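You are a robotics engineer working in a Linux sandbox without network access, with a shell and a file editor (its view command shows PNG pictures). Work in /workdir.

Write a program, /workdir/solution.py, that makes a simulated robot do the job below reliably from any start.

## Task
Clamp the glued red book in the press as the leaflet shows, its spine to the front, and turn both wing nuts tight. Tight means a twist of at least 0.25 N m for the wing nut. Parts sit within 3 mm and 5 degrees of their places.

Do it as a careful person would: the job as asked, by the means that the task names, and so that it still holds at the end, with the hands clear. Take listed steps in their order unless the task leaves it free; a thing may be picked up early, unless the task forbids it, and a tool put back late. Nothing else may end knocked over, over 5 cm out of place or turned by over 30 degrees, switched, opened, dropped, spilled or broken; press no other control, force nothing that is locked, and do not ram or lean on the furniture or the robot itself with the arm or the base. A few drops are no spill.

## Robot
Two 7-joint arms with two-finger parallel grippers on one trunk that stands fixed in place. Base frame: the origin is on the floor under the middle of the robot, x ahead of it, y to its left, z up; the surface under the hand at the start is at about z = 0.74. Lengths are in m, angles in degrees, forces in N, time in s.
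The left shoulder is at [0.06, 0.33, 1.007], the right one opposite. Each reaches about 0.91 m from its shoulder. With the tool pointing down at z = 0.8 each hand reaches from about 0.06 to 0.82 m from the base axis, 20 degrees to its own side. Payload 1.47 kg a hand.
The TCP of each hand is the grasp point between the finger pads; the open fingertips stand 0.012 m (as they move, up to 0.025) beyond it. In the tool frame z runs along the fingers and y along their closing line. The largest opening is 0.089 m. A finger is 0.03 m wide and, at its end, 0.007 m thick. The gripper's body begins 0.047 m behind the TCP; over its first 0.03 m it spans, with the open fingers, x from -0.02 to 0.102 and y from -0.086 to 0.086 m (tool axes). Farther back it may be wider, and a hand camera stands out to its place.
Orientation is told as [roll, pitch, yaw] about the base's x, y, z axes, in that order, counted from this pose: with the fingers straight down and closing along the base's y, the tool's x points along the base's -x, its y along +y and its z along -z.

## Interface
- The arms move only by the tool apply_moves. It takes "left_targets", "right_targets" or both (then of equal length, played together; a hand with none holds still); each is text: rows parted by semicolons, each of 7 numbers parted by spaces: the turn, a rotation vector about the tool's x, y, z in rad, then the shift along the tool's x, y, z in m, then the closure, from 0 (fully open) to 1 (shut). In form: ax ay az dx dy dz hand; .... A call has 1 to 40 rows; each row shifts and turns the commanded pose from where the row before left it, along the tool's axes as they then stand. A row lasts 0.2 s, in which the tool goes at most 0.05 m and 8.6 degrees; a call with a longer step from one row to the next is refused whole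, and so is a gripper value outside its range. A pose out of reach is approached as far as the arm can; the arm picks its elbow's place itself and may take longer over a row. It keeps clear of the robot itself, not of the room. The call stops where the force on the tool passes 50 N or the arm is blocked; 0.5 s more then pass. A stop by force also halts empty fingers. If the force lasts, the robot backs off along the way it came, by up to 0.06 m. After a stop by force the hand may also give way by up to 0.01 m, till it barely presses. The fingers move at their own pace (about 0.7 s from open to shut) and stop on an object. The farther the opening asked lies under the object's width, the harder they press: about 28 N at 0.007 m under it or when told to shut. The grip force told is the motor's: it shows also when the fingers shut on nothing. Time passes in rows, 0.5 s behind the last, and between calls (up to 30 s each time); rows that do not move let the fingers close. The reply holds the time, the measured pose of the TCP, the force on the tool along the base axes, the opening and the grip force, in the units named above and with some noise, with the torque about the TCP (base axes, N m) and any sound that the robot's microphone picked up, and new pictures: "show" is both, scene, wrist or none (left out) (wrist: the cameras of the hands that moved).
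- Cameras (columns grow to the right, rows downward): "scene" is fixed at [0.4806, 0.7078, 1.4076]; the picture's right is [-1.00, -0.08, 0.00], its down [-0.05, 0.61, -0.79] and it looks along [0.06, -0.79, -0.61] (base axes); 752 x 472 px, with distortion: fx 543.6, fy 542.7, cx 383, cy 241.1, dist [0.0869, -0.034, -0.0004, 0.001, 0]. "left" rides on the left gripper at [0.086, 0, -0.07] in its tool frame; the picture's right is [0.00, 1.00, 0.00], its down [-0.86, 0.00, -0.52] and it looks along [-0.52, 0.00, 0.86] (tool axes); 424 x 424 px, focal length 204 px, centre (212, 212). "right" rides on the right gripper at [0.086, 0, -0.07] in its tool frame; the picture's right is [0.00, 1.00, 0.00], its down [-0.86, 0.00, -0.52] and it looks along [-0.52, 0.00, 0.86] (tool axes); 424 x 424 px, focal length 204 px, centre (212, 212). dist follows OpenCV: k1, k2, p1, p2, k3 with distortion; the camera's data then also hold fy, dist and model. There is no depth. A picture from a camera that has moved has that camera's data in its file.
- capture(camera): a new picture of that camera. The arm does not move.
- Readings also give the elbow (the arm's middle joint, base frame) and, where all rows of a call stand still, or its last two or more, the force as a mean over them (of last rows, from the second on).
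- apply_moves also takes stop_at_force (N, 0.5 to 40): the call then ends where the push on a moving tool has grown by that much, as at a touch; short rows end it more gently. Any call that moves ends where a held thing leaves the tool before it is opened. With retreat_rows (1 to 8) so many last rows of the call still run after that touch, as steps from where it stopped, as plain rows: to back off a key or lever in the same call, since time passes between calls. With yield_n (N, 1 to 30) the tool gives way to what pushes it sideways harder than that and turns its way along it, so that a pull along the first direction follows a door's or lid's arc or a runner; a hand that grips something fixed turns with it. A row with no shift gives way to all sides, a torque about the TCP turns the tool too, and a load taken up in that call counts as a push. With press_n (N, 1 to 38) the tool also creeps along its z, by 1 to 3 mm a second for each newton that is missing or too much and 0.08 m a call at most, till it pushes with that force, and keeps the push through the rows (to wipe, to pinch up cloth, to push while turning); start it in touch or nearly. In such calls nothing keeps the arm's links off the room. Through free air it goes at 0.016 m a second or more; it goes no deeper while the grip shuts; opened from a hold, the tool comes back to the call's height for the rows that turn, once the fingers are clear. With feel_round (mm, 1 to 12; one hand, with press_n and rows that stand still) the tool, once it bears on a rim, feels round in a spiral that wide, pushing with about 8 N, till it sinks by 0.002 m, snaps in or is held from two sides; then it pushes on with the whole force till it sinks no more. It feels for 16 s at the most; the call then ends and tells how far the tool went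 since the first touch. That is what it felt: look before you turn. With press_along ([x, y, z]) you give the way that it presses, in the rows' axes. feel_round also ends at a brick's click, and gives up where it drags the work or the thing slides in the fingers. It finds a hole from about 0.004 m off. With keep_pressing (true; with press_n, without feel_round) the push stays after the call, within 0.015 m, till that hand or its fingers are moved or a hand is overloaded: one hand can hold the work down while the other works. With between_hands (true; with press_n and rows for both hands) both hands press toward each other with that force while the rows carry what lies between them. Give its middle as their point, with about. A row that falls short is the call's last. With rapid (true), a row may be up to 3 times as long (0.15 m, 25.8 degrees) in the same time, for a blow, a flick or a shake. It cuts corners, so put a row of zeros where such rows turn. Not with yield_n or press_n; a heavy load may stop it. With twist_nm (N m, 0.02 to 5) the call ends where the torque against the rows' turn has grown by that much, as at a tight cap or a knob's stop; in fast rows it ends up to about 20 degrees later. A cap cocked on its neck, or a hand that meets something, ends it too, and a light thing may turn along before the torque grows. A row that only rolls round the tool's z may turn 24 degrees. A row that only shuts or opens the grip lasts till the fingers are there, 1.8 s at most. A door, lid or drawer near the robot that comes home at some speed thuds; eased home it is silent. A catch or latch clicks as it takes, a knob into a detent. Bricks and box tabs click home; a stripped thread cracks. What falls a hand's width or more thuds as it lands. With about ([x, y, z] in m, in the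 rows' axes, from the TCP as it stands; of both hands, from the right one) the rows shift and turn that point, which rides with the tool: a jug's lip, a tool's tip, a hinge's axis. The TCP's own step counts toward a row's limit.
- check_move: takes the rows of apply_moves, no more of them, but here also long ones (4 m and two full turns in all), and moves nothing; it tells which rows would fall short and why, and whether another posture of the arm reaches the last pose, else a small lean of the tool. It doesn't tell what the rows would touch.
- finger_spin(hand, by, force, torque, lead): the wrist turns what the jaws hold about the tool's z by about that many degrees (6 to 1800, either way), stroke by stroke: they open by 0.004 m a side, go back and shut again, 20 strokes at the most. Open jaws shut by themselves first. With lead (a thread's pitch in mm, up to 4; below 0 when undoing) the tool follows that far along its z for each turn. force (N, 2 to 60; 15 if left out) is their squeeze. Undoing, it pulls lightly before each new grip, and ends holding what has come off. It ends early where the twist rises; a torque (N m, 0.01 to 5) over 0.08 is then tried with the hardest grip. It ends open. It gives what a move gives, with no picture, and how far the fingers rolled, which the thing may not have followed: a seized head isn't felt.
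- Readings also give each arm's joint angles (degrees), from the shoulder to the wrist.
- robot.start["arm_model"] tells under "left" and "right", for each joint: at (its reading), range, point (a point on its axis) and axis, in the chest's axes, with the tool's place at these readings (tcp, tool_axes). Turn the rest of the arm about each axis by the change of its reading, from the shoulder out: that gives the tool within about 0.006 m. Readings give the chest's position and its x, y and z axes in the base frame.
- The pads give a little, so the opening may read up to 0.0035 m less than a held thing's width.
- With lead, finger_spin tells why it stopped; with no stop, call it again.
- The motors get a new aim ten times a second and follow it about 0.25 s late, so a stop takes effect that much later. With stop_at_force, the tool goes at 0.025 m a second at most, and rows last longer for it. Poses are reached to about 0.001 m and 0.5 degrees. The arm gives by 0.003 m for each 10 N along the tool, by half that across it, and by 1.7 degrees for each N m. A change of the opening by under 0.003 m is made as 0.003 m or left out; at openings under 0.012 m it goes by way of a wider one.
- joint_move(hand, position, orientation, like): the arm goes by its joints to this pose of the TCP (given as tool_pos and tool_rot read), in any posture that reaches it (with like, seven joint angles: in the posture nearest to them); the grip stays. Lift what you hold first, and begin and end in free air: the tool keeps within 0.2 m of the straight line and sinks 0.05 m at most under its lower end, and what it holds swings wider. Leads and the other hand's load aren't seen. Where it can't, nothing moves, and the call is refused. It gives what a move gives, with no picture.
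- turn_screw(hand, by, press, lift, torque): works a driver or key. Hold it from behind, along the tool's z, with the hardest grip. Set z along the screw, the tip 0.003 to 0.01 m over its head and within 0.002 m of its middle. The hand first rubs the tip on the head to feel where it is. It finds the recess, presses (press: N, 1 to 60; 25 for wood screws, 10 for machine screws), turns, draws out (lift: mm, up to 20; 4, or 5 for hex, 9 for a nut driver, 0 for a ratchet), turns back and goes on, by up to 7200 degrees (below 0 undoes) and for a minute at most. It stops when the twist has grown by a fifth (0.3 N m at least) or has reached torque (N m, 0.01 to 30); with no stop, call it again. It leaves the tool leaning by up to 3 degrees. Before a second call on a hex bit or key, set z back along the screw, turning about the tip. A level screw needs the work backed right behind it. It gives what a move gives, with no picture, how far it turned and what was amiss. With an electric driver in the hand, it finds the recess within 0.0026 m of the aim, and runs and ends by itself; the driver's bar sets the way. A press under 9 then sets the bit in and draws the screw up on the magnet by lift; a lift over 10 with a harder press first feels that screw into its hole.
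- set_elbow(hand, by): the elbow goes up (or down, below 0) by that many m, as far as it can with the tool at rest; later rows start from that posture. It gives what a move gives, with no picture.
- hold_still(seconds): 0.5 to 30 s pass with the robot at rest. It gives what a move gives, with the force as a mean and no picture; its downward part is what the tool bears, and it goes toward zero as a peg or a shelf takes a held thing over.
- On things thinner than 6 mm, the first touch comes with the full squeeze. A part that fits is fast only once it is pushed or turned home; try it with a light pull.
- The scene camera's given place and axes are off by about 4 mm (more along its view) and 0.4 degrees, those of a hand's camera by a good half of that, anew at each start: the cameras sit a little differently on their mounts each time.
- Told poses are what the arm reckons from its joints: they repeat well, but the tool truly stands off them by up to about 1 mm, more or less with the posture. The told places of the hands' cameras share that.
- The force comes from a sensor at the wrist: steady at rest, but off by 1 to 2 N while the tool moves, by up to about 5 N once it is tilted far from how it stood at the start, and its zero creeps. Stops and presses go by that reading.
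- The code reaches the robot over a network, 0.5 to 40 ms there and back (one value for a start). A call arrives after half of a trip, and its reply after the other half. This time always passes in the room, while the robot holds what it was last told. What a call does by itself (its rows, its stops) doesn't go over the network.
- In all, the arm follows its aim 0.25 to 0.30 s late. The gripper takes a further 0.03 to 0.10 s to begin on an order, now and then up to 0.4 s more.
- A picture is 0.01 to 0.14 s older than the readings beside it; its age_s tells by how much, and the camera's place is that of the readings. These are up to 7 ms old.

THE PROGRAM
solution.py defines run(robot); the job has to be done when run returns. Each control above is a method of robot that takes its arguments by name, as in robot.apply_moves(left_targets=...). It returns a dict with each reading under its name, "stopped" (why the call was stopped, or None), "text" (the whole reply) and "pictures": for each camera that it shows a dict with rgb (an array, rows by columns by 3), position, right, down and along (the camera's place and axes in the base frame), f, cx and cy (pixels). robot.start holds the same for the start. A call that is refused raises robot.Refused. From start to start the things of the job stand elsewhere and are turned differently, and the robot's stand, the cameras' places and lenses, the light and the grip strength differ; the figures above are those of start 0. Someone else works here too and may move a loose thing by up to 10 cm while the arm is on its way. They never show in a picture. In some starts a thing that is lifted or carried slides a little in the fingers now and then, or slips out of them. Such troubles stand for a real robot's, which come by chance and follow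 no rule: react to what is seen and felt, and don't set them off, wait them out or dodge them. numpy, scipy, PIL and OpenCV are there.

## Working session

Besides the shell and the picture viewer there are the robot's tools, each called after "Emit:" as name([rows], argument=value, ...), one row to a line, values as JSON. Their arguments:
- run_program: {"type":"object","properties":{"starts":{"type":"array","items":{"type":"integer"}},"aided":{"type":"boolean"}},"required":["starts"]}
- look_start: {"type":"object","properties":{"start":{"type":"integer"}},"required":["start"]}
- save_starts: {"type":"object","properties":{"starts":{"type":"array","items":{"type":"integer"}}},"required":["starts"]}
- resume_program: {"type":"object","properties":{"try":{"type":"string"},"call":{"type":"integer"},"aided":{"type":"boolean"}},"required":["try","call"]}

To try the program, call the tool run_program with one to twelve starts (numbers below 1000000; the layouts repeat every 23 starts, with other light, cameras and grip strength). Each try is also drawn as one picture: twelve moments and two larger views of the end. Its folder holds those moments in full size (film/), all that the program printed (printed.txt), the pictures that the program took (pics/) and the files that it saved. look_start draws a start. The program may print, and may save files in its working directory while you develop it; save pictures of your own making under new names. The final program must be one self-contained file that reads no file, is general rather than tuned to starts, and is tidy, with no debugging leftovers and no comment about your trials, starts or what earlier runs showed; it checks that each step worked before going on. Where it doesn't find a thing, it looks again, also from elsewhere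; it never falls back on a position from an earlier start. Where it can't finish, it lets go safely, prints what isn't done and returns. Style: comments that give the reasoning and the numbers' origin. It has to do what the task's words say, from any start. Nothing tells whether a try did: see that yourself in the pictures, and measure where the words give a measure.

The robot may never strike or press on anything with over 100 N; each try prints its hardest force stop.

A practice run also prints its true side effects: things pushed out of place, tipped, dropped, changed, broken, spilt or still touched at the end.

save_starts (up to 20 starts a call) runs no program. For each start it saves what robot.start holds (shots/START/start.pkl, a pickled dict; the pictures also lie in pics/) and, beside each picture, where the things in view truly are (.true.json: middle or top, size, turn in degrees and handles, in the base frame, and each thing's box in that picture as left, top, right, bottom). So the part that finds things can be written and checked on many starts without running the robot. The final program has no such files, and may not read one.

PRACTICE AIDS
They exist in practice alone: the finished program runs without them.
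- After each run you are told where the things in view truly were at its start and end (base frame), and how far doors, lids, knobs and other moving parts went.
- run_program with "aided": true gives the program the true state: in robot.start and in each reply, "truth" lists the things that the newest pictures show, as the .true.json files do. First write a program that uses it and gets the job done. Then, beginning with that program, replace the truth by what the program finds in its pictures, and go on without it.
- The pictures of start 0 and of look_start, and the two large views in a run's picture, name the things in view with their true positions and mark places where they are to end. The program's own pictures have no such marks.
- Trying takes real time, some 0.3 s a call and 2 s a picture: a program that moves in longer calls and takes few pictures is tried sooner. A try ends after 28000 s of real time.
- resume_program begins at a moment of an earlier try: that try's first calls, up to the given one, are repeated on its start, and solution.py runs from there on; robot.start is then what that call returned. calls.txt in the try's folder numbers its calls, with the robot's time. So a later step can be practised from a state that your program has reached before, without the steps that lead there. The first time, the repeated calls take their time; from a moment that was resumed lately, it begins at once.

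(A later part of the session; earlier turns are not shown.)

```bash
cd /workdir && sed -n 1,290p src/60_job.py
```

```text
# ---------------------------------------------------------------------------- taking and placing

def pinch(width, corner, lean, toward):
    """The tool, camera on top, with the lowest corners of its fingers either side of a point."""
    axes = tool_axes(toward + 180, lean, toward)
    return pose(corner - axes @ (-HALF_FINGER, 0, tip_beyond(width)), axes)


class Fitter(Bench):
    """Takes parts up and sets them down by sight and touch."""

    def holding(self, hand, part, T, grip, reach=REACH - 2):
        """The tool's pose for a part at T. Out of reach, a long part is pitched about its length."""
        return hand.eased(T @ grip, T[:3, 3], T[:3, 1] if part.shape.radius > 40 else None, reach)

    def best_grip(self, hand, part, width, grips, over, seat, pitch):
        """The best of some grips that can be taken where the part lies and brought to its seat, if any can."""
        yaws = range(0, 360, 10 if part.shape is WASHER else 180)
        options = []
        for grip, cost in grips:
            there = self.holding(hand, part, over, grip)
            pitched = angle_between(there, over @ grip)
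            for yaw in yaws if pitched <= pitch else ():
                lying = part.T @ pose(axes=turn(Z, yaw))
                here = self.holding(hand, part, lying, grip)
                skew, wound = angle_between(here, lying @ grip), abs(hand.wind(here) - 180)
                if skew <= 15 and wound < 140:
                    options += [(cost + 2 * pitched + 3 * skew + wound / 40 + 60 / play, grip, lying, here,
                                 shifted(there, (seat - over)[:3, 3]), width + play) for play in (24, 10)]
        for _, grip, lying, here, there, opening in sorted(options, key=lambda o: o[0]):
            # The fingers come within 1.5 mm of what the part rests on, so the check is made a little higher.
            here, there = shifted(here, Z * 4), shifted(there, Z * 4)
            if self.clear(here, opening, 3.5) and self.clear(here, width, 2, [part]) and self.clear(there, width + 10, 2, [part]):
                part.T = lying
                return grip, width, opening
        return None

    def any_grip(self, hand, part):
        """A pinch from above on a part however it lies, as deep, central and square as there is room for."""
        points, middle, along = at(part.T, part.shape.points), at(part.T, part.shape.middle), part.T[:3, 1]
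        face = part.T[:3, np.argmax(abs(part.T[2, :3]))]
        spins = range(0, 360, 30 if part.shape is WASHER else 180)
        if part.upright is NUT:
            # Best is by its wing tips, with the camera on the side that its top points to.
            own = part.T @ part.shape.own
            middle, along, face, spins = at(own, Z * 18.7), np.cross(own[:3, 1], Z), Z, (0, 180, 90, 270)
            along = -along * np.sign(along @ own[:3, 2] + 1e-9)
        square = swing_of(-face * np.sign(face[2]))
        slants = np.linspace(square, 0 * square, int(np.linalg.norm(square) / 7 + 1.5))
        options = []
        for (rank, spin), slant, offset in itertools.product(enumerate(spins), slants, (0, -0.2, 0.2, -0.4, 0.4)):
            axes = rotation(slant) @ tool_axes(bearing(rotation(-slant) @ along) + spin)
            centre = middle + axes[:, 0] * offset * part.shape.radius
            frame = hand.eased(pose(centre - axes[:, 2] * 35, axes), centre, reach=REACH)
            x, y, z = at(inv(frame), points).T
            y, z = y[abs(x) < HALF_FINGER], z[abs(x) < HALF_FINGER]
            cost = 5 * rank * (part.upright is NUT) + 15 * abs(offset) + 40 * abs(frame[:3, 1] @ face)
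            bite = min(3, np.ptp(z) / 2)
            for tips in z.min() + np.arange(bite + 0.1, min(35, np.ptp(z) + 2), 0.5):
                # Both pads have to get a bite of the part's body, not just meet one raised edge of it.
                met, bitten = y[z < tips + 1], y[z < tips - bite]
                width, aside = np.ptp(met), (met.min() + met.max()) / 2
                if max(6, width - 4) < np.ptp(bitten) < FULL_OPEN - 18 and abs(aside) < 7 and abs(hand.wind(frame) - 180) < 145:
                    options.append((cost - tips + z.min(), frame @ pose((0, aside, tips - tip_beyond(width))), width))
        for _, T, width in sorted(options, key=lambda o: o[0]):
            if self.clear(T, width + 14, 0.2) and self.clear(T, width, 0.2, [part]):
                return inv(part.T) @ T, width, width + 14
        raise DeadEnd(f'the {part.name} lies where the hand cannot take it')

    def take(self, hand, part, stance, plan):
        """Look at the part from above, go down round it, look again, and grip it.

        plan gives the tool's pose in the part's frame, the part's width there, and the opening to come
        with. It holds for one stance, within 8 degrees of level; only a washer may be more askew.
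        With no stance given it holds however the part lies.
        """
        for _ in range(5):
            if part.T is None:
                self.find(part)
            suits = stance is None or part.shape is stance and (stance is WASHER or tilt_of(part.T) < 8)
            way = suits and plan()
            if not way:
                self.take(hand, part, None, lambda: self.any_grip(hand, part))
                raise Trouble(f'the {part.name} lay awkwardly and is set down anew')
            (grip, width, opening), planned = way, part.T

            def stayed():
                return (self.follow(part, hand.look()) and np.linalg.norm(part.place - planned[:3, 3]) < 5 and
                        angle_between(part.T, planned) < 12)

            self.travel(hand, shifted(self.holding(hand, part, part.T, grip), Z * 60), opening)
            if not stayed():
                continue
            goal = self.holding(hand, part, part.T, grip)
            if hand.move(goal, 5, stop_at_force=7):
                # A touch this late is only the mat under the fingertips.
                if hand.T[2, 3] > goal[2, 3] + 2.5:
                    raise Trouble(f'the fingers met something beside the {part.name}')
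                hand.move(shifted(hand.T, Z * 1.5))
            if not stayed():
                continue
            goal = self.holding(hand, part, part.T, grip)
            if np.linalg.norm((goal - hand.T)[:2, 3]) > 1.2:
                hand.settle(shifted(goal, Z * (hand.aim[2, 3] - goal[2, 3])), 1)
            # Where a part can only be had right at the ground, the fingertips feel for that.
            if not self.clear(shifted(goal, -Z), width, 0, [part]):
                hand.grip(width + 8)
                hand.feel(shifted(hand.aim, Z * -5), 3)
                hand.move(shifted(hand.aim, -Z))
            hand.grip(0)
            # A tilted part squares up between the pads, and may turn out much narrower than it looked.
            if (width - 4 if stance else 5) < hand.width < width + 4:
                return self.hold(hand, part, grip)
            hand.grip(opening)
        raise Trouble(f'the {part.name} could not be gripped')

    def hold(self, hand, part, grip):
        """The pads centre a part and square it; the other ways it stays as it lay."""
        off = twist_of(inv(hand.T) @ part.T @ grip) * (1, 0, 1, 0, 1, 0)
        hand.load, hand.hold, hand.gripped = part, pose_of(off) @ inv(grip), hand.width

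    def watch_load(self, hand):
        """See the press and the load in one picture, so that the camera's errors cancel."""
        view, part = hand.look(), hand.load
        self.watch_press(view)
        # It may have slid between the pads, or swivelled about their closing line.
        guesses = [hand.T @ pose(axes=turn(Y, swivel)) @ hand.hold @ pose(-Z * slide)
                   for swivel in (0, -8, 8, -16, 16) for slide in (0, 4, 8, 12)]
        # Less of a load shows than of a part on the bench, and its sides only edge on.
        if self.best_fit(view, part, guesses, IN_FINGERS) < 0.75 * SEEN:
            part.T = guesses[0]
            raise Trouble(f'the {part.name} was not where it should be in the fingers')
        hand.hold = inv(hand.T) @ part.T

    def present(self, hand, seat, within):
        """Carry the load to a pose in the bed's frame, and trim it by sight."""
        def goal():
            return self.holding(hand, hand.load, self.bed.T @ seat, inv(hand.hold))

        self.travel(hand, goal())
        for _ in range(3):
            self.watch_load(hand)
            off = np.linalg.norm((goal() - hand.T)[:3, 3])
            hand.settle(goal(), within)
            if off < 4:
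                break

    def lower(self, hand, height, force=4):
        """Lower the load till it bears, at most to a little under a height; gives the height reached."""
        hand.feel(shifted(hand.aim, Z * (height - 3 - self.on_bed(hand.load.T)[2, 3])), force)
        return self.on_bed(hand.load.T)[2, 3]

    def let_go(self, hand, rise=45):
        hand.load = None
        hand.grip(hand.width + 12)
        hand.move(shifted(hand.aim, Z * rise))

    def put_down(self, hand):
        """Set the load on the open mat, the way up that it lay.

        A tumbled nut is tipped toward upright by as far as the hand can lean: one go takes it from its
        back to its side, the next to within 45 degrees of upright, from where it falls on its foot.
        """
        part = hand.load
        x, _, z = (hand.hold @ part.shape.own)[:3, 2]
        lean = np.clip(np.degrees(np.arctan2(x, -z) if part.upright is NUT else np.arcsin(hand.hold[0, 2])), 0, 57)
        # Long parts go along the mat, as they came. A steep lean is easiest straight ahead.
        liked = 0 if lean > 48 else -hand.sign * 90
        # A washer goes on one of its strips, where the fingers get past its rim.
        places = ([(STRIP_X, y, STRIP_TOP) for y in STRIP_YS] if part.shape is WASHER else
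                  [(x, hand.sign * y, 0) for y in (270, 220, 320, 170, 380, 120) for x in range(45, -170, -15)])
        for room, swerve, place in itertools.product((1, 0.6, 0.3), (0, 30, -30, 60, -60, 90, -90), places):
            spot = self.kit.T @ pose(place, turn(Z, liked + swerve + 90))
            extent = part.upright.high[:2].clip(16) + np.multiply((35, 20), room)
            probe = Thing('room', Shape([box(*np.c_[-extent, extent], (1, 30))], spacing=8), spot)
            if any(probe.touches(t, 0) for t in self.obstacles(part)):
                continue
            T = pose(axes=spot[:3, :3] @ tool_axes(90, lean, -90))
            lowest = min(at(T @ hand.hold, part.shape.corners)[:, 2].min(), at(T, hand_shape(round(hand.width)).corners)[:, 2].min())
            T = shifted(T, spot[:3, 3] - np.r_[at(T @ hand.hold, part.shape.middle)[:2], lowest])
            if (hand.stretch(T) < REACH and abs(hand.wind(T) - 180) < 140 and
                    self.clear(shifted(T, Z * 4), hand.width + 12, 3, [part])):
                break
        else:
            raise DeadEnd(f'there is no room to set the {part.name} down')
        # It may hang lower than it did, so the last stretch goes by feel. Pressed on the mat, a
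        # tumbled nut would swivel out of the pinch; that is let go just over it.
        self.travel(hand, shifted(T, Z * 30))
        hand.load = part.T = None
        hand.feel(shifted(T, Z * (3 if part.upright is NUT else -3)), 3)
        self.let_go(hand)

    def inspect(self, hand, part, seat, within=2.5):
        """See that a part sits at a place, by default well within the 3 mm and 5 degrees allowed."""
        view, part.T = hand.look(), self.bed.T @ seat
        self.watch_press(view)
        part.T = self.bed.T @ seat
        # A nut may have turned by any amount, and the turn of a round part is of no account.
        guesses = [part.T @ pose(axes=turn(Z, yaw)) for yaw in (range(0, 180, 20) if part.shape is NUT else [0])]
        share = self.best_fit(view, part, guesses, ON_ROD if part.shape is NUT else self.leeway(part))
        off = twist_of(inv(seat) @ self.on_bed(part.T))
        if share < SEEN:
            part.T = None
            raise Trouble(f'the {part.name} is not seen at its place')
        if np.linalg.norm(off[:3]) > within or part.shape not in (WASHER, NUT) and np.linalg.norm(off[3:]) > 1.2 * within:
            raise Trouble(f'the {part.name} is off its place')

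    def confirm(self, hand, part, seat):
        self.seats.pop(part, None)
        self.inspect(hand, part, seat)
        self.seats[part] = self.on_bed(part.T)

    def bring_long(self, part, width, height, seat, lift, pitch):
        """Take fence, board or bar from its own end of the bench and hold it over its seat."""
        hand, over = self.hand_for(part), shifted(seat, Z * lift)
        grips = [(pinch(width, np.array([0, hand.sign * (offset + 15 * np.cos(np.radians(2 * lean))), height]),
                        lean, -hand.sign * 90), offset / 8 + abs(lean - 30) / 4)
                 for lean in (30, 38, 45, 20, 10) for offset in (0, 20, 40, 60) if offset < part.shape.high[1] / 2]
        if not hand.load:
            self.take(hand, part, part.shape,
                      lambda: self.best_grip(hand, part, width, grips, self.bed.T @ over, self.bed.T @ seat, pitch))
        self.present(hand, over, 0.35 if part is self.bar else 0.7)
        return hand

    def bring_round(self, part, width, heights, side, seat_height):
        """Take a washer or nut and hold it over a rod."""
        hand = self.hand_for(part)
        heading = hand.azimuth(self.bed.T @ pose((0, side * ROD_Y, 0))) - bearing(self.bed.T[:3, 0])
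        over = pose((0, side * ROD_Y, ROD_TOP + 4), turn(Z, heading - 90))
        grips = [(pinch(width, Z * height, lean, 90), abs(lean - 40) / 4 + 2 * height)
                 for lean in (40, 45, 50, 55, 35) for height in heights]
        seat = shifted(over, Z * (seat_height - over[2, 3]))
        self.take(hand, part, part.upright,
                  lambda: self.best_grip(hand, part, width, grips, self.bed.T @ over, self.bed.T @ seat, 0.1))
        # Right over the rod it would hide the rod, so it is looked at a little short of there.
        self.present(hand, over @ pose((0, -35, 10)), 1)
        goal = self.holding(hand, part, self.bed.T @ over, inv(hand.hold))
        hand.move(shifted(goal, Z * 10))
        if hand.feel(goal, 4):
            raise Trouble(f'the {part.name} hangs lower than it seemed to')
        hand.settle(goal, 0.35)
        return hand, over


# ---------------------------------------------------------------------------- the leaflet's steps

# Asked is 0.25 N m. This leaves room for the sensor's error, and is far from what strips a thread.
TIGHT = 0.45
PATIENCE = 20


class Job(Fitter):

    def __init__(self, robot):
        super().__init__(robot)
        self.down, self.tight, self.mishaps = set(), False, 0

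    def to_do(self):
        """The steps that are not done, in the leaflet's order."""
        steps = [('fence in its slot', self.fit_fence, self.fence in self.seats),
                 ('book on the bed', self.lay_book, self.book in self.seats),
                 ('pressing board on the book', self.lay_board, self.board in self.seats),
                 ('cross bar on the rods', self.fit_bar, self.bar in self.seats)]
        for what, step, parts, done in (('washer on its rod', self.fit_washer, self.washers, self.seats),
                                        ('wing nut on its rod', self.start_nut, self.nuts, self.seats),
                                        ('wing nut run down', self.run_down, self.nuts, self.down)):
            steps += [(f'{side} {what}', functools.partial(step, i), parts[i] in done) for i, side in enumerate(('left', 'right'))]
        steps.append(('wing nuts tight', self.tighten, self.tight))
        return [(name, step) for name, step, done in steps if not done]

    def raise_fence(self):
        """A lying fence offers only its edges. Laid to jut out over the bed's front, it offers its faces."""
        fence, jutting = self.fence, pose((BED_FRONT + 4.5, 0, BED_TOP))
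        hand = self.bring_long(fence, 32, 1.5, jutting, 8, 8)
        self.lower(hand, BED_TOP)
        self.let_go(hand)
        self.inspect(hand, fence, jutting)
        # The fingers slope by 20 degrees to keep the knuckles off the mat, and tip the fence up as they shut.
        tipped = fence.T @ turned(pose((16, 0, 4), turn(Y, -90)), (16, 0, 0), Y, 20)
        grip = pinch(8, Z * 23, 25, -90)
        self.travel(hand, tipped @ shifted(grip, Z * 35), 38)
        if hand.move(tipped @ grip, 4, stop_at_force=5):
            raise Trouble('the fingers did not get round the fence')
        hand.grip(0)
        if abs(hand.width - 8) > 4:
            raise Trouble('the fingers did not get the fence by its faces')
        fence.shape, fence.T = FENCE, tipped
        self.hold(hand, fence, grip)
```

```bash
cd /workdir && sed -n 290,560p src/60_job.py
```

```text
        self.hold(hand, fence, grip)

    def fit_fence(self):
        if self.fence.shape is LYING_FENCE:
            self.raise_fence()
        seat = pose((SLOT_X, 0, SLOT_FLOOR))
        hand = self.bring_long(self.fence, 8, 15, seat, 12 + 6, 10)
        if self.lower(hand, SLOT_FLOOR) > BED_TOP - 3:
            raise Trouble('the fence missed its slot')
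        self.let_go(hand)
        self.confirm(hand, self.fence, seat)

    def lay_book(self):
        """Fore edge down on the bed, spine on the lower finger, finger out; then a push toward the fence."""
        hand, book = self.left, self.book
        if book.shape is LYING_BOOK:
            lying = self.on_bed(book.T)
            if abs(lying[2, 3] - BED_TOP) > 3 or abs(wrap(bearing(lying[:3, 0]), 180)) > 20:
                raise DeadEnd('the book lies flat, wider than the hand opens')
            # It can only have come to lie so from the hand, which held it spine to the front.
            book.shape, book.T = BOOK, book.T @ pose(axes=turn(Z, 180 * (lying[0, 0] < 0))) @ LYING_BOOK.own
        seat = pose((FENCE_FACE, 0, BED_TOP + 12), turn(Y, -90))
        grip = pinch(24, Z * 86, 25, -90)

        def fingertip(opening, x, z):
            """The tool with the foremost corner of its lower pad at a place in the bed's frame."""
            axes = (tilted @ grip)[:3, :3]
            corner = (-HALF_FINGER, -opening / 2 * np.sign(axes[2, 1]), tip_beyond(opening))
            return bed @ pose((x, 0, z) - axes @ corner, axes)

        bed = self.bed.T
        for slope in (20, 25, 30, 35, 40):
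            tilted = turned(shifted(seat, X * (30 - FENCE_FACE)), (30, 0, BED_TOP), Y, slope)
            low = BED_TOP - 3 - 13 * np.tan(np.radians(slope))
            if all(self.clear(fingertip(50, x, low), 50, 3, [book]) for x in (-62, -75, -90)):
                break
        else:
            raise DeadEnd('there is no room for the hand in front of the press')

        if angle_between(book.T, self.bed.T @ seat) > 45:
            # Only this way round does the title end up on the left, as in the leaflet.
            self.take(hand, book, BOOK, lambda: self.clear(book.T @ grip, 48, 3) and
                      abs(hand.wind(book.T @ grip) - 180) < 150 and (grip, 24, 48))
            self.present(hand, shifted(tilted, Z * 10), 0.7)
            self.lower(hand, tilted[2, 3], 3)
            bed, hand.load, book.T = self.bed.T, None, self.bed.T @ seat
            hand.grip(34)
            hand.move(fingertip(50, -62, low), 3, opening=50)
            hand.move(fingertip(50, -90, low))
            hand.move(fingertip(0, -90, BED_TOP + 12), opening=0)
        else:
            self.travel(hand, fingertip(0, min(-90, at(self.on_bed(book.T), Z * BOOK_WIDE)[0] - 15), BED_TOP + 12), 0)

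        # The fence is loose in its slot and tips at a touch too light to feel. So the first push
        # stays short by more than the arm can err, and a look from above tells what is missing.
        spine = FENCE_FACE - BOOK_WIDE - 2
        for _ in range(4):
            hand.feel(fingertip(0, spine, BED_TOP + 12), 6)
            hand.move(shifted(hand.aim, X * -15))
            self.travel(hand, self.bed.T @ pose((10, 30, 160), tool_axes(90, 30, -90)), FULL_OPEN)
            self.inspect(hand, book, seat, 8)
            gap = FENCE_FACE - at(self.on_bed(book.T), [(0, -60, 0), (0, 60, 0)])[:, 0].max()
            if gap < 1.3:
                return self.confirm(hand, book, seat)
            spine += gap - 0.5
            self.travel(hand, fingertip(0, -90, BED_TOP + 12), 0)
        raise Trouble('the book does not go up to the fence')

    def lay_board(self):
        seat = pose((0.5, 0, BOOK_TOP))
        hand = self.bring_long(self.board, 35.5, 12, seat, 8, 8)
        self.lower(hand, BOOK_TOP)
        self.let_go(hand)
        self.confirm(hand, self.board, seat)

    def fit_bar(self):
        seat = pose((0, 0, BOARD_TOP))
        hand = self.bring_long(self.bar, 38, 3, seat, ROD_TOP + 4 - BOARD_TOP, 2)
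        self.lower(hand, BOARD_TOP)
        self.let_go(hand)
        self.confirm(hand, self.bar, seat)

    def fit_washer(self, index):
        washer, side = self.washers[index], SIDES[index]
        hand, over = self.bring_round(washer, 30, (-5.5, -2.5), side, BAR_TOP + 5.5)
        self.lower(hand, BAR_TOP, 3)
        if at(self.on_bed(hand.T), (-HALF_FINGER, 0, tip_beyond(30)))[2] > BAR_TOP + 2.5:
            raise Trouble('the washer missed its rod')
        self.let_go(hand, 25)
        self.confirm(hand, washer, shifted(over, Z * (BAR_TOP - over[2, 3])))

    def start_nut(self, index):
        nut, side = self.nuts[index], SIDES[index]
        self.down.discard(nut)
        hand, over = self.bring_round(nut, 20.8, [1.5], side, ROD_TOP - 1.2)
        self.lower(hand, ROD_TOP - 1.2, 3)
        if not hand.feel(shifted(hand.aim, Z * 4), 3):
            raise Trouble('the nut did not catch the thread')
        self.let_go(hand, 35)
        self.confirm(hand, nut, shifted(over, Z * (ROD_TOP - 1.2 - over[2, 3])))

    # Turning the nuts

    def over_nut(self, hand, nut, spin, width, gap):
        """The tool upright round a nut, or leant just enough to reach it, its tips a gap over the washer's side."""
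        middle = at(nut.T, Z * 10)
        axes = hand.eased(pose(middle + Z * 18, tool_axes(spin)), middle, reach=REACH - 2)[:3, :3]
        dip = 17 * np.linalg.norm(axes[:2, 2])
        return pose(middle + axes[:, 2] * (10 - gap - dip - tip_beyond(width)), axes)

    def hand_at(self, nut):
        """The hand that is out already, if it reaches the nut upright; else the nearer one."""
        T = pose(nut.place + Z * 30, DOWN)
        return min(self.hands, key=lambda hand: max(hand.stretch(T), REACH - 2) - 0.01 * (hand in self.out))

    def screw(self, nut, degrees):
        """Book-keeping: a nut has been turned clockwise."""
        self.seats[nut] = self.seats[nut] @ pose(-Z * PITCH * degrees / 360, turn(Z, -degrees))
        nut.T = self.bed.T @ self.seats[nut]

    def watch_nut(self, hand, nut):
        """Go over a nut and see how its wings stand and how far down it is."""
        above = self.over_nut(hand, nut, hand.azimuth(nut.T) + 180, 66, 40)
        self.travel(hand, above, 66)
        self.confirm(hand, nut, self.seats[nut])

    @staticmethod
    def straddle(hand, T):
        hand.play(hand.line(hand.aim, shifted(T, Z * 35)))
        if hand.move(T, 5, stop_at_force=7):
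            raise Trouble('the fingers met something beside a nut')

    def run_down(self, index):
        nut = self.nuts[index]
        hand = self.hand_at(nut)
        self.watch_nut(hand, nut)
        left = (self.seats[nut][2, 3] - WASHER_TOP - 0.5) / PITCH * 360
        end = hand.azimuth(nut.T) + 180 - 95
        first = True
        while left > 5:
            start = end + 110 + wrap(bearing(nut.T[:3, 1]) - 27 - end - 110, 180)
            degrees = min(start - end - 10, left)
            T = self.over_nut(hand, nut, start, 28, 5)
            if first:
                self.straddle(hand, T)
            else:
                hand.roll(-(start - spin))
            first = False
            hand.grip(28)
            met = hand.roll(degrees + 10, PITCH * degrees / 360, twist_nm=0.3)
            hand.grip(66)
            spin = start - degrees - 10
            self.screw(nut, degrees)
            left -= degrees
            if met:
                break
        self.down.add(nut)

    def twist_nut(self, nut):
        """Tighten a nut in short strokes with the fingers shut on its hub; gives how far it turned."""
        hand = self.hand_at(nut)
        self.watch_nut(hand, nut)
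        middle, total = hand.azimuth(nut.T) + 180, 0
        for stroke in range(12):
            spin = middle + 35 + wrap(bearing(nut.T[:3, 1]) - 15 - middle - 35, 180)
            T = turned(self.over_nut(hand, nut, spin - 35, 20.8, 3), nut.place, Z, 35)
            if stroke == 0:
                self.straddle(hand, T)
            else:
                hand.play(hand.line(hand.aim, T))
            hand.settle(T, 0.5)
            slack = hand.torque[2]
            hand.grip(0)
            if abs(hand.width - 20.8) > 4:
                raise Trouble('the fingers did not close on the hub of a nut')
            begun = hand.T

            def wound(degrees):
                return hand.eased(shifted(turned(begun, nut.place, Z, -degrees), -Z * PITCH * degrees / 360))

            hand.play([wound(a) for a in range(3, 73, 3)], twist_nm=0.3)
            # A stop takes the load off the hand, so the twist is built up anew in small steps and read at rest.
            for degrees in np.arange(angle_between(begun, hand.T) + 1, 77, 1.5):
                hand.play([wound(degrees)] * 3)
                if abs(hand.torque[2] - slack) > TIGHT:
                    break
            tight = abs(hand.torque[2] - slack) > TIGHT
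            degrees = max(0, angle_between(begun, hand.T) - 9)
            hand.grip(66)
            self.screw(nut, degrees)
            total += degrees
            if tight:
                return total
        raise Trouble('a wing nut does not get tight')

    def tighten(self):
        """In turn, since the bar rocks on the batten, until one is still tight after the other's turn."""
        for n, nut in zip(range(8), itertools.cycle(self.nuts[::-1])):
            if self.twist_nut(nut) < 25 and n > 1:
                self.tight = True
                return
        raise Trouble('the wing nuts do not stay tight')

    # When things go wrong

    def back_off(self):
        """Lift a load clear; an empty hand opens, draws back the way its fingers point, and will look anew."""
        for hand in self.out:
            with self.trying():
                # After a stop the arm coasts on a little.
                hand.rest()
                hand.aim = hand.T
                if not hand.load:
                    for part in self.parts:
                        if part not in self.seats and self.hand_for(part) is hand:
                            part.T = None
                    hand.grip(max(hand.opening, hand.width + 12))
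                hand.move(shifted(hand.aim, 30 * (Z if hand.load else -hand.aim[:3, 2])), 5)

    @contextlib.contextmanager
    def trying(self):
        try:
            yield
        except (Trouble, self.robot.Refused) as trouble:
            print(f'Mishap: {trouble}')
            self.mishaps += getattr(trouble, 'weight', 2)

    def work(self):
        """Do the first step that isn't done, over and over; each step begins by looking."""
        while self.mishaps < PATIENCE:
            with self.trying():
                if self.bed.T is None:
                    self.survey()
                for hand in self.hands:
                    if hand.load:
                        self.put_down(hand)
                while self.to_do():
                    self.find_missing()
                    self.to_do()[0][1]()
                return
            self.back_off()

    def leave(self):
        """Put down what is still in hand, and take the hands away."""
        for hand in list(self.out):
            if hand.load:
                with self.trying():
                    self.put_down(hand)
            with self.trying():
                self.park(hand)


def run(robot):
    job = Job(robot)
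    job.work()
    job.leave()
    missing = [name for name, _ in job.to_do()]
    print('Not done: ' + ', '.join(missing) if missing else 'The book is clamped and both wing nuts are tight.')
```

```bash
cd /workdir && cat dbg.py x_drop2.py short.py; cat ev.sh cl.sh tr.sh lg.sh res.sh; cat dev.py; cat t6.py; ls runs | tail -30
```

```text
# ======== DEBUG (not part of the final program)
import sys, traceback, time, pickle
np.set_printoptions(suppress=True, precision=1, linewidth=200)
_L = open('log.txt', 'w'); _S = dict(n=0, job=None, truth={}, t=0)
def log(*a): print(*a, file=_L, flush=True)
def _where(skip=2):
    out = []; f = sys._getframe(skip)
    while f and f.f_code.co_name != 'run':
        if not f.f_code.co_name.startswith(('_', '<')): out.append(f.f_code.co_name)
        f = f.f_back
    return '/'.join(out[::-1])
class _Robot:
    def __init__(s, r): s.r = r; s.start = r.start; s.Refused = r.Refused
    def __getattr__(s, name):
        def call(**k):
            _S['n'] += 1
            r = getattr(s.r, name)(**k)
            if r.get('truth'): _S['truth'] = r['truth']
            if name in ('apply_moves', 'joint_move'):
                side = k.get('hand') or ('left' if 'left_targets' in k else 'right'); job = _S['job']
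                p = np.array(r[side + '_tool_pos']) * 1000 - (job.kit.place if job and job.kit.T is not None else 0)
                extra = [l[:170] for l in r['text'].split('\n') if l and not l.startswith(('time_s', 'left_', 'right_', 'chest', 'left joints allow', 'right joints allow'))]
                log(f"{_S['n']:3d} {r['time_s']:5.0f}s {_where()[-42:]:42s} {side[0]} {p} w{r[side+'_gripper_width']*1000:.1f} F{np.array(r[side+'_force'])} Tz{r[side+'_wrist_torque'][2]:.2f} q{np.array(r[side+'_joint angles']).round().astype(int)}", *extra)
            return r
        return call
_init = Bench.__init__
def _i(s, r): _S['job'] = s; _init(s, r)
Bench.__init__ = _i
_look = Hand.look
def _lk(s):
    v = _look(s); v.n = _S['n']; v.truth = _S['truth']; return v
Hand.look = _lk
_vi = View.__init__
def _v(s, p, h): _vi(s, p, h); s.raw = p['rgb']; s.n = 0; s.truth = []
View.__init__ = _v
_NAMES = {'fence': 'fence strip', 'book': 'glued book', 'bed': 'book press bed'}
def _overlay(v, things, name):
    k = 2; im = cv2.resize(v.raw, None, fx=k, fy=k, interpolation=cv2.INTER_CUBIC)
    for t in things:
        i, _ = v.edges_of(t, things)
        for u in v.project(at(t.T, t.shape.points[i])): cv2.circle(im, tuple(((u + .5) * k - .5).round().astype(int)), 1, (0, 255, 0), -1)
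    cv2.imwrite(name, im[::-1, ::-1, ::-1], [cv2.IMWRITE_JPEG_QUALITY, 88])
_fit = fit
def fit(views, free, others, reaches=(6, 4, 2.5, 2), hands=()):
    before = [t.T for t in free]; r = _fit(views, free, others, reaches, hands); w = _where(); job = _S['job']
    if 'spot' not in w and 'best_fit' not in w and job.bed.T is not None: _logfit(views, free, others, before, r, w)
    return r
_bf = Bench.best_fit
def _b(s, view, part, guesses, spread):
    def best_fit(): return _bf(s, view, part, guesses, spread)
    r = best_fit(); _logfit([view], [part], s.things(), [guesses[0]], [r], _where()); return r
Bench.best_fit = _b
def _logfit(views, free, others, before, r, w):
    job = _S['job']
    if 1:
        for t, T0, sh in zip(free, before, r):
            mid = at(t.T, t.shape.middle); tr = [u for u in views[0].truth or [] if u['name'] == _NAMES.get(t.name, t.name)]
            u = min(tr, key=lambda u: np.linalg.norm(np.array(u['centre']) * 1000 - mid), default=None)
            log(f"    fit@{views[0].n} {w[-24:]} {t.name} share {sh:.2f} moved {twist_of(inv(T0) @ t.T)} onbed {twist_of(inv(job.bed.T) @ t.T)}",
                f"est-true {mid - np.array(u['centre']) * 1000} tilt {u.get('tilt')} yaw {u.get('yaw')}" if u else '')
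        if len(views) == 1 and 'watch_press' not in w: _overlay(views[0], list({*free, *others}), f'o{views[0].n:03d}.jpg')
_ti = Trouble.__init__
def _t(s, *a): _ti(s, *a); log('!!! TROUBLE', _where(), *a)
Trouble.__init__ = _t
_todo = Job.to_do
def _td(s):
    idx = lambda p: s.parts.index(p)
    st = dict(T=[t.T for t in (s.kit, s.bed, *s.parts)], seats={idx(p): T for p, T in s.seats.items()}, out=[h.side for h in s.out], down=[idx(p) for p in s.down], lying=s.fence.shape is LYING_FENCE,
              hands=[dict(mount=h.mount, base=h.base, aim=h.aim, opening=h.opening, hold=h.hold, gripped=h.gripped, load=h.load and idx(h.load)) for h in s.hands])
    r = _todo(s)
    if _S.get('last') != _S['n']:
        _S['last'] = _S['n']; pickle.dump(st, open(f"s{_S['n']:03d}.pkl", 'wb')); log('=== STEP', _S['n'], r[0][0] if r else 'end')
    return r
Job.to_do = _td
def _restore(s):
    st = pickle.loads(_STATE)
    for t, T in zip((s.kit, s.bed, *s.parts), st['T']): t.T = T
    s.seats = {s.parts[i]: T for i, T in st['seats'].items()}; s.out = {h for h in s.hands if h.side in st['out']}; s.down = {s.parts[i] for i in st['down']}
    if st.get('lying'): s.fence.shape = LYING_FENCE
    for h, d in zip(s.hands, st['hands']):
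        h.__dict__.update(d); h.load = None if d['load'] is None else s.parts[d['load']]
        h.rest(); _S['n'] = _N + (h.sign < 0) + 1
_run = run
def run(robot):
    t0 = time.process_time()
    try: _run(_Robot(robot))
    except Exception: log(traceback.format_exc()); print(traceback.format_exc()[-500:])
    log('cpu', time.process_time() - t0)
_find = Bench.find
def _f(s, *parts):
    def find(): _find(s, *parts)
    try: find()
    finally:
        for t in parts:
            tr = [u for u in _S['truth'] or [] if u['name'] == _NAMES.get(t.name, t.name)]
            if t.T is None: log('    found NONE', t.name, [(np.array(u['centre']) * 1000 - s.kit.place, u['tilt']) for u in tr]); continue
            mid = at(t.T, t.shape.middle); u = min(tr, key=lambda u: np.linalg.norm(np.array(u['centre']) * 1000 - mid), default=None)
            log('    found', t.name, 'up' if t.shape is t.upright else 'fallen', (mid - s.kit.place).round(), 'tilt %.0f/%.0f' % (tilt_of(t.T), tilt_of(t.T @ t.shape.own)), f"err {mid - np.array(u['centre']) * 1000} true tilt {u['tilt']}" if u else '')
Bench.find = _f
import builtins
def print(*a, **k):
    if 'file' in k or not str(a[0]).startswith('Mishap'): builtins.print(*a, **k)
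# experiment: let parts fall on the way, then let the real recovery run
import random
_DROPS = {'fence': 3, 'book': 0, 'pressing board': 0, 'cross bar': 0, 'washer': 2, 'wing nut': 2}
_present = Fitter.present; _count = {}; _rnd = random.Random()
def _p(s, hand, seat, within):
    part = hand.load; _rnd.seed(int(s.kit.place[0] * 1e3) + _S['n'])
    if _count.get(part, 0) >= _DROPS[part.name]:
        def present(): return _present(s, hand, seat, within)
        return present()
    _count[part] = _count.get(part, 0) + 1
    goal = s.holding(hand, part, s.bed.T @ seat, inv(hand.hold)); lift = []
    class Got(Exception): pass
    def play(poses, *a, **k): lift.extend(poses); raise Got
    hand.play = play
    try: s.cross(hand, goal)
    except Got: del hand.play
    if _rnd.random() < 0.75:
        k = _rnd.randrange(2, len(lift)); T = lift[k - 1]; how = f'lift {k}/{len(lift)}'
        hand.play(lift[:k] + hand.straight(T, turned(T, T[:3, 3], np.array([_rnd.gauss(0, 1), _rnd.gauss(0, 1), 0]), _rnd.uniform(0, 12))))
    else:
        hand.play(lift); way = hand.line(hand.aim, shifted(goal, Z * (lift[-1][2, 3] - goal[2, 3]))); k = int(len(way) * _rnd.uniform(0.1, 0.6)) + 1
        hand.play(way[:k]); how = f'swing {k}/{len(way)}'
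    log('=== DROP', _S['n'], part.name, how, s.on_bed(part.T)[:3, 3])
    hand.load = part.T = None; hand.grip(hand.width + 20)
    s.mishaps -= 1; raise Trouble("dropped on purpose")
Fitter.present = _p
_td2 = Job.to_do
Job.to_do = lambda s: [x for x in _td2(s) if 'run down' not in x[0] and 'tight' not in x[0]]
# stats only: stop once the nuts are started
_td2 = Job.to_do
Job.to_do = lambda s: [x for x in _td2(s) if 'run down' not in x[0] and 'tight' not in x[0]]
PATIENCE = 12
#!/bin/bash
# ev.sh RUN : the events of a run
for r in runs/$1*; do echo "## $r"; grep -E "TROUBLE|=== DROP|found|Error|=== STEP.*end|^cpu" $r/log.txt | grep -v "on purpose" | sed -E 's/!!! TROUBLE [a-z_\/]*\/([a-z_]+\/[a-z_]+) /!\1 /; s/ +/ /g; s/\. / /g; s/\.\]/]/g' | awk '!/^ found/ || !seen[$2 $3 $4 $5 $6 $7]++' | cut -c1-${W:-130}; done
#!/bin/bash
sed 's/; the commanded pose.*//; s/\/move\/play//; s/\/play//; s/([a-z]* hand): //; s/the force on the tool changed by as much as was asked/FORCE/; s/moved \[[^]]*\]//; s/travel\/cross/tc/; s/swing\/made\/by_joints/sw/; s/bring_[a-z]*\///; s/  */ /g' | cut -c1-${W:-170}
#!/bin/bash
# tr.sh RUN [before] [after] [max] : the log round the first troubles
grep -m${4:-1} -B${2:-4} -A${3:-0} TROUBLE runs/$1*/log.txt | sed 's/; the commanded pose.*//; s/(left hand): //; s/(right hand): //; s/the force on the tool changed by as much as was asked/FORCE/; s/\/move\/play//; s/\/play//; s/  */ /g' | cut -c1-${W:-230}
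#!/bin/bash
# lg.sh RUN [from-pattern] [n]
sed -n "/${2:-fit_fence}/,\$p" runs/$1*/log.txt | sed 's/; the commanded pose now.*//; s/(left hand): //; s/(right hand): //; s/the force on the tool changed by as much as was asked/FORCE/; s/\/move\/play//; s/\/play//; s/  */ /g' | cut -c1-${W:-260} | head -${3:-200}
#!/bin/bash
# res.sh RUN CALL : build a solution that goes on from that saved step
cd /workdir; ./build.sh dbg.py
python3 - <<P >> solution.py
import glob
b=open(glob.glob('runs/$1*/s%03d.pkl'%$2)[0],'rb').read()
print('_STATE =',repr(b));print('_N = $2');print('Job.survey = _restore')
P
"""offline helpers for the final program's vision"""
import tools, pickle, glob, json, os
from solution import *
import solution as S
np.set_printoptions(suppress=True,precision=2,linewidth=170)
MOUNT=pose((86,0,-70),Rotation.from_matrix(np.array([[0,1,0],[-.857,0,-.515],[-.515,0,.857]]).T).as_matrix())
class FH:
    def __init__(s,side,cal=np.zeros(6)): s.side=side; s.mount=pose_of(np.array(cal,float)); s.width=88.8; s.base=np.eye(4)
def view_of(p,hand,width=88.8):
    if isinstance(p,str): p=tools.pic(p)
    C=Rotation.from_matrix(np.array([p['right'],p['down'],p['along']]).T).as_matrix()
    hand.T=pose(np.array(p['position'])*1e3,C)@inv(MOUNT);hand.width=width
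    v=View(p,hand);v.raw=p['rgb'];return v
def true_things(s):
    b=tools.bedxy(s)*1e3;out=[Thing('kit',KIT,pose(b)),Thing('bed',BED,pose(b))]
    for t in tools.truth(s%23):
        c=np.array(t['centre'])*1e3;z=t['foot_top_z'][0]*1e3;n=t['name']
        sh={'fence strip':FENCE,'glued book':BOOK,'pressing board':BOARD,'cross bar':BAR,'washer':WASHER,'wing nut':NUT}.get(n)
        if sh is None: continue
        yaw=t['yaw']+(90 if sh in(FENCE,BOARD,BAR,NUT) else 0);T=pose((c[0],c[1],z),turn(Z,yaw))
        if sh is FENCE and t['foot_top_z'][1]*1e3-z<12: T=pose(c,turn(Z,yaw)@turn(Y,90))@pose((0,0,-16))
        out.append(Thing(n.split()[0 if sh is FENCE else -1],sh,T))
    return out
def overlay(v,things,k=2,crop=None):
    im=cv2.resize(v.raw,None,fx=k,fy=k,interpolation=cv2.INTER_CUBIC);eye=v.camera[:3,3]
    for t in things:
        if t.T is None: continue
        sh=t.shape;P=at(t.T,sh.points);d=unit(at(inv(t.T),eye)-sh.points);a=(sh.face_a*d).sum(1)>0;b=(sh.face_b*d).sum(1)>0
        ok=((a^b)|(a&b&sh.crease))&(at(inv(v.camera),P)[:,2]>10)
        for o in things:
            if o.T is not None: ok&=~o.hides(P,eye,-.15)
        for u in v.project(P[ok]): cv2.circle(im,tuple(((u+.5)*k-.5).round().astype(int)),1,(0,255,0) if t.name!='hand' else (0,255,255),-1)
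    im=im[::-1,::-1]
    return (im[crop[1]*k:crop[3]*k,crop[0]*k:crop[2]*k] if crop else im).copy()
def grid(ims,out,cols):
    while len(ims)%cols: ims.append(ims[0]*0)
    tools.save(out,np.vstack([np.hstack(ims[i:i+cols]) for i in range(0,len(ims),cols)]))
class Off(Job):
    """a job restored from a run's saved step, without robot"""
    def __init__(s,run,step):
        s.d=glob.glob(f'runs/{run}*')[0];H=S.Hand;S.Hand=lambda r,side: FH(side);Job.__init__(s,None);S.Hand=H
        st=pickle.load(open(f'{s.d}/s{step:03d}.pkl','rb'))
        for t,T in zip((s.kit,s.bed,*s.parts),st['T']): t.T=T
        s.seats={s.parts[i]:T for i,T in st['seats'].items()}
        for h,d in zip(s.hands,st['hands']): h.mount,h.base=d['mount'],d['base'];h.sign=1 if h.side=='left' else -1
        s.log=open(s.d+'/log.txt').read().split('\n')
    def view(s,n):
        import re
        caps=[int(l.split()[0]) for l in open(s.d+'/calls.txt') if 'capture' in l];f=[x for x in sorted(glob.glob(f'{s.d}/pics/*.png')) if '/000_' not in x][caps.index(n)];h=s.left if 'left' in f else s.right
        w=[float(re.search(r' w([\d.]+) F',l).group(1)) for l in s.log if re.match(r' *\d+ +\d+s ',l) and int(l.split()[0])<=n and f' {h.side[0]} [' in l][-1]
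        v=view_of(f,h,w);v.gripper.T=h.base@v.gripper.T;return v
def trace(thr=.3):
    of=S.fit
    def fit2(views,free,others,reaches=(6,4,2.5,2),hands=()):
        r=of(views,free,others,reaches,hands);t=list(free)[0]
        if r[0]>thr: print('   ',t.name,[k for k,x in enumerate([NUT]+TUMBLED_NUTS) if x is t.shape],list(free.values())[0][3],t.place.round(1),t.T[2,:3],round(bearing(t.T[:3,0])),round(r[0],2))
        return r
    S.fit=fit2
from dev import *
import time,sys
def arm(j):
    for h in j.hands:
        h.__class__=type('H',(FH,),{k:getattr(Hand,k) for k in ('azimuth','stretch','eased','wind')}); h.shoulder=np.array([60,h.sign*330,1007.]); h.load=None
def test(j):
  for p in j.parts:
    t=time.time(); h=j.hand_for(p)
    try:
        g,w,o=j.any_grip(h,p); T=p.T@g
        s=f"{p.name[:8]:8s} w{w:.0f} z{(j.on_bed(T)[:3,3]+j.on_bed(T)[:3,2]*tip_beyond(w))[2]:.1f} wind {h.wind(T):.0f} lean {np.linalg.norm(swing_of(T[:3,2])):.0f}"
        h.load,h.hold,h.width=p,inv(g),w; T0=p.T
        j.travel=lambda h,T,o=None: print(s,'->',j.on_bed(T@h.hold)[:3,3].round(),round(bearing((T@h.hold)[:3,0])),round(h.wind(T)),round(time.time()-t,1))
        h.feel=lambda *a:0; j.let_go=lambda h:0
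        j.put_down(h); p.T=T0
    except Trouble as e: print(e,time.time()-t); h.load=None
if __name__=='__main__':
  for r in sys.argv[1:]:
    st=int(sorted(glob.glob(f'runs/{r}/s*.pkl'))[0][-7:-4]); j=Off(r,st); arm(j); print(r,j.kit.place); test(j)
032_start108
032_start110
032_start113
032_start121
032_start123
032_start126
032_start128
032_start134
032_start137
033_start104
034_start104
035_start104
036_start104
037_start140
037_start143
038_start141
038_start144
039_start200
039_start201
039_start202
039_start203
039_start204
039_start205
039_start206
039_start207
040_start210
040_start211
040_start212
041_start213
041_start214
```

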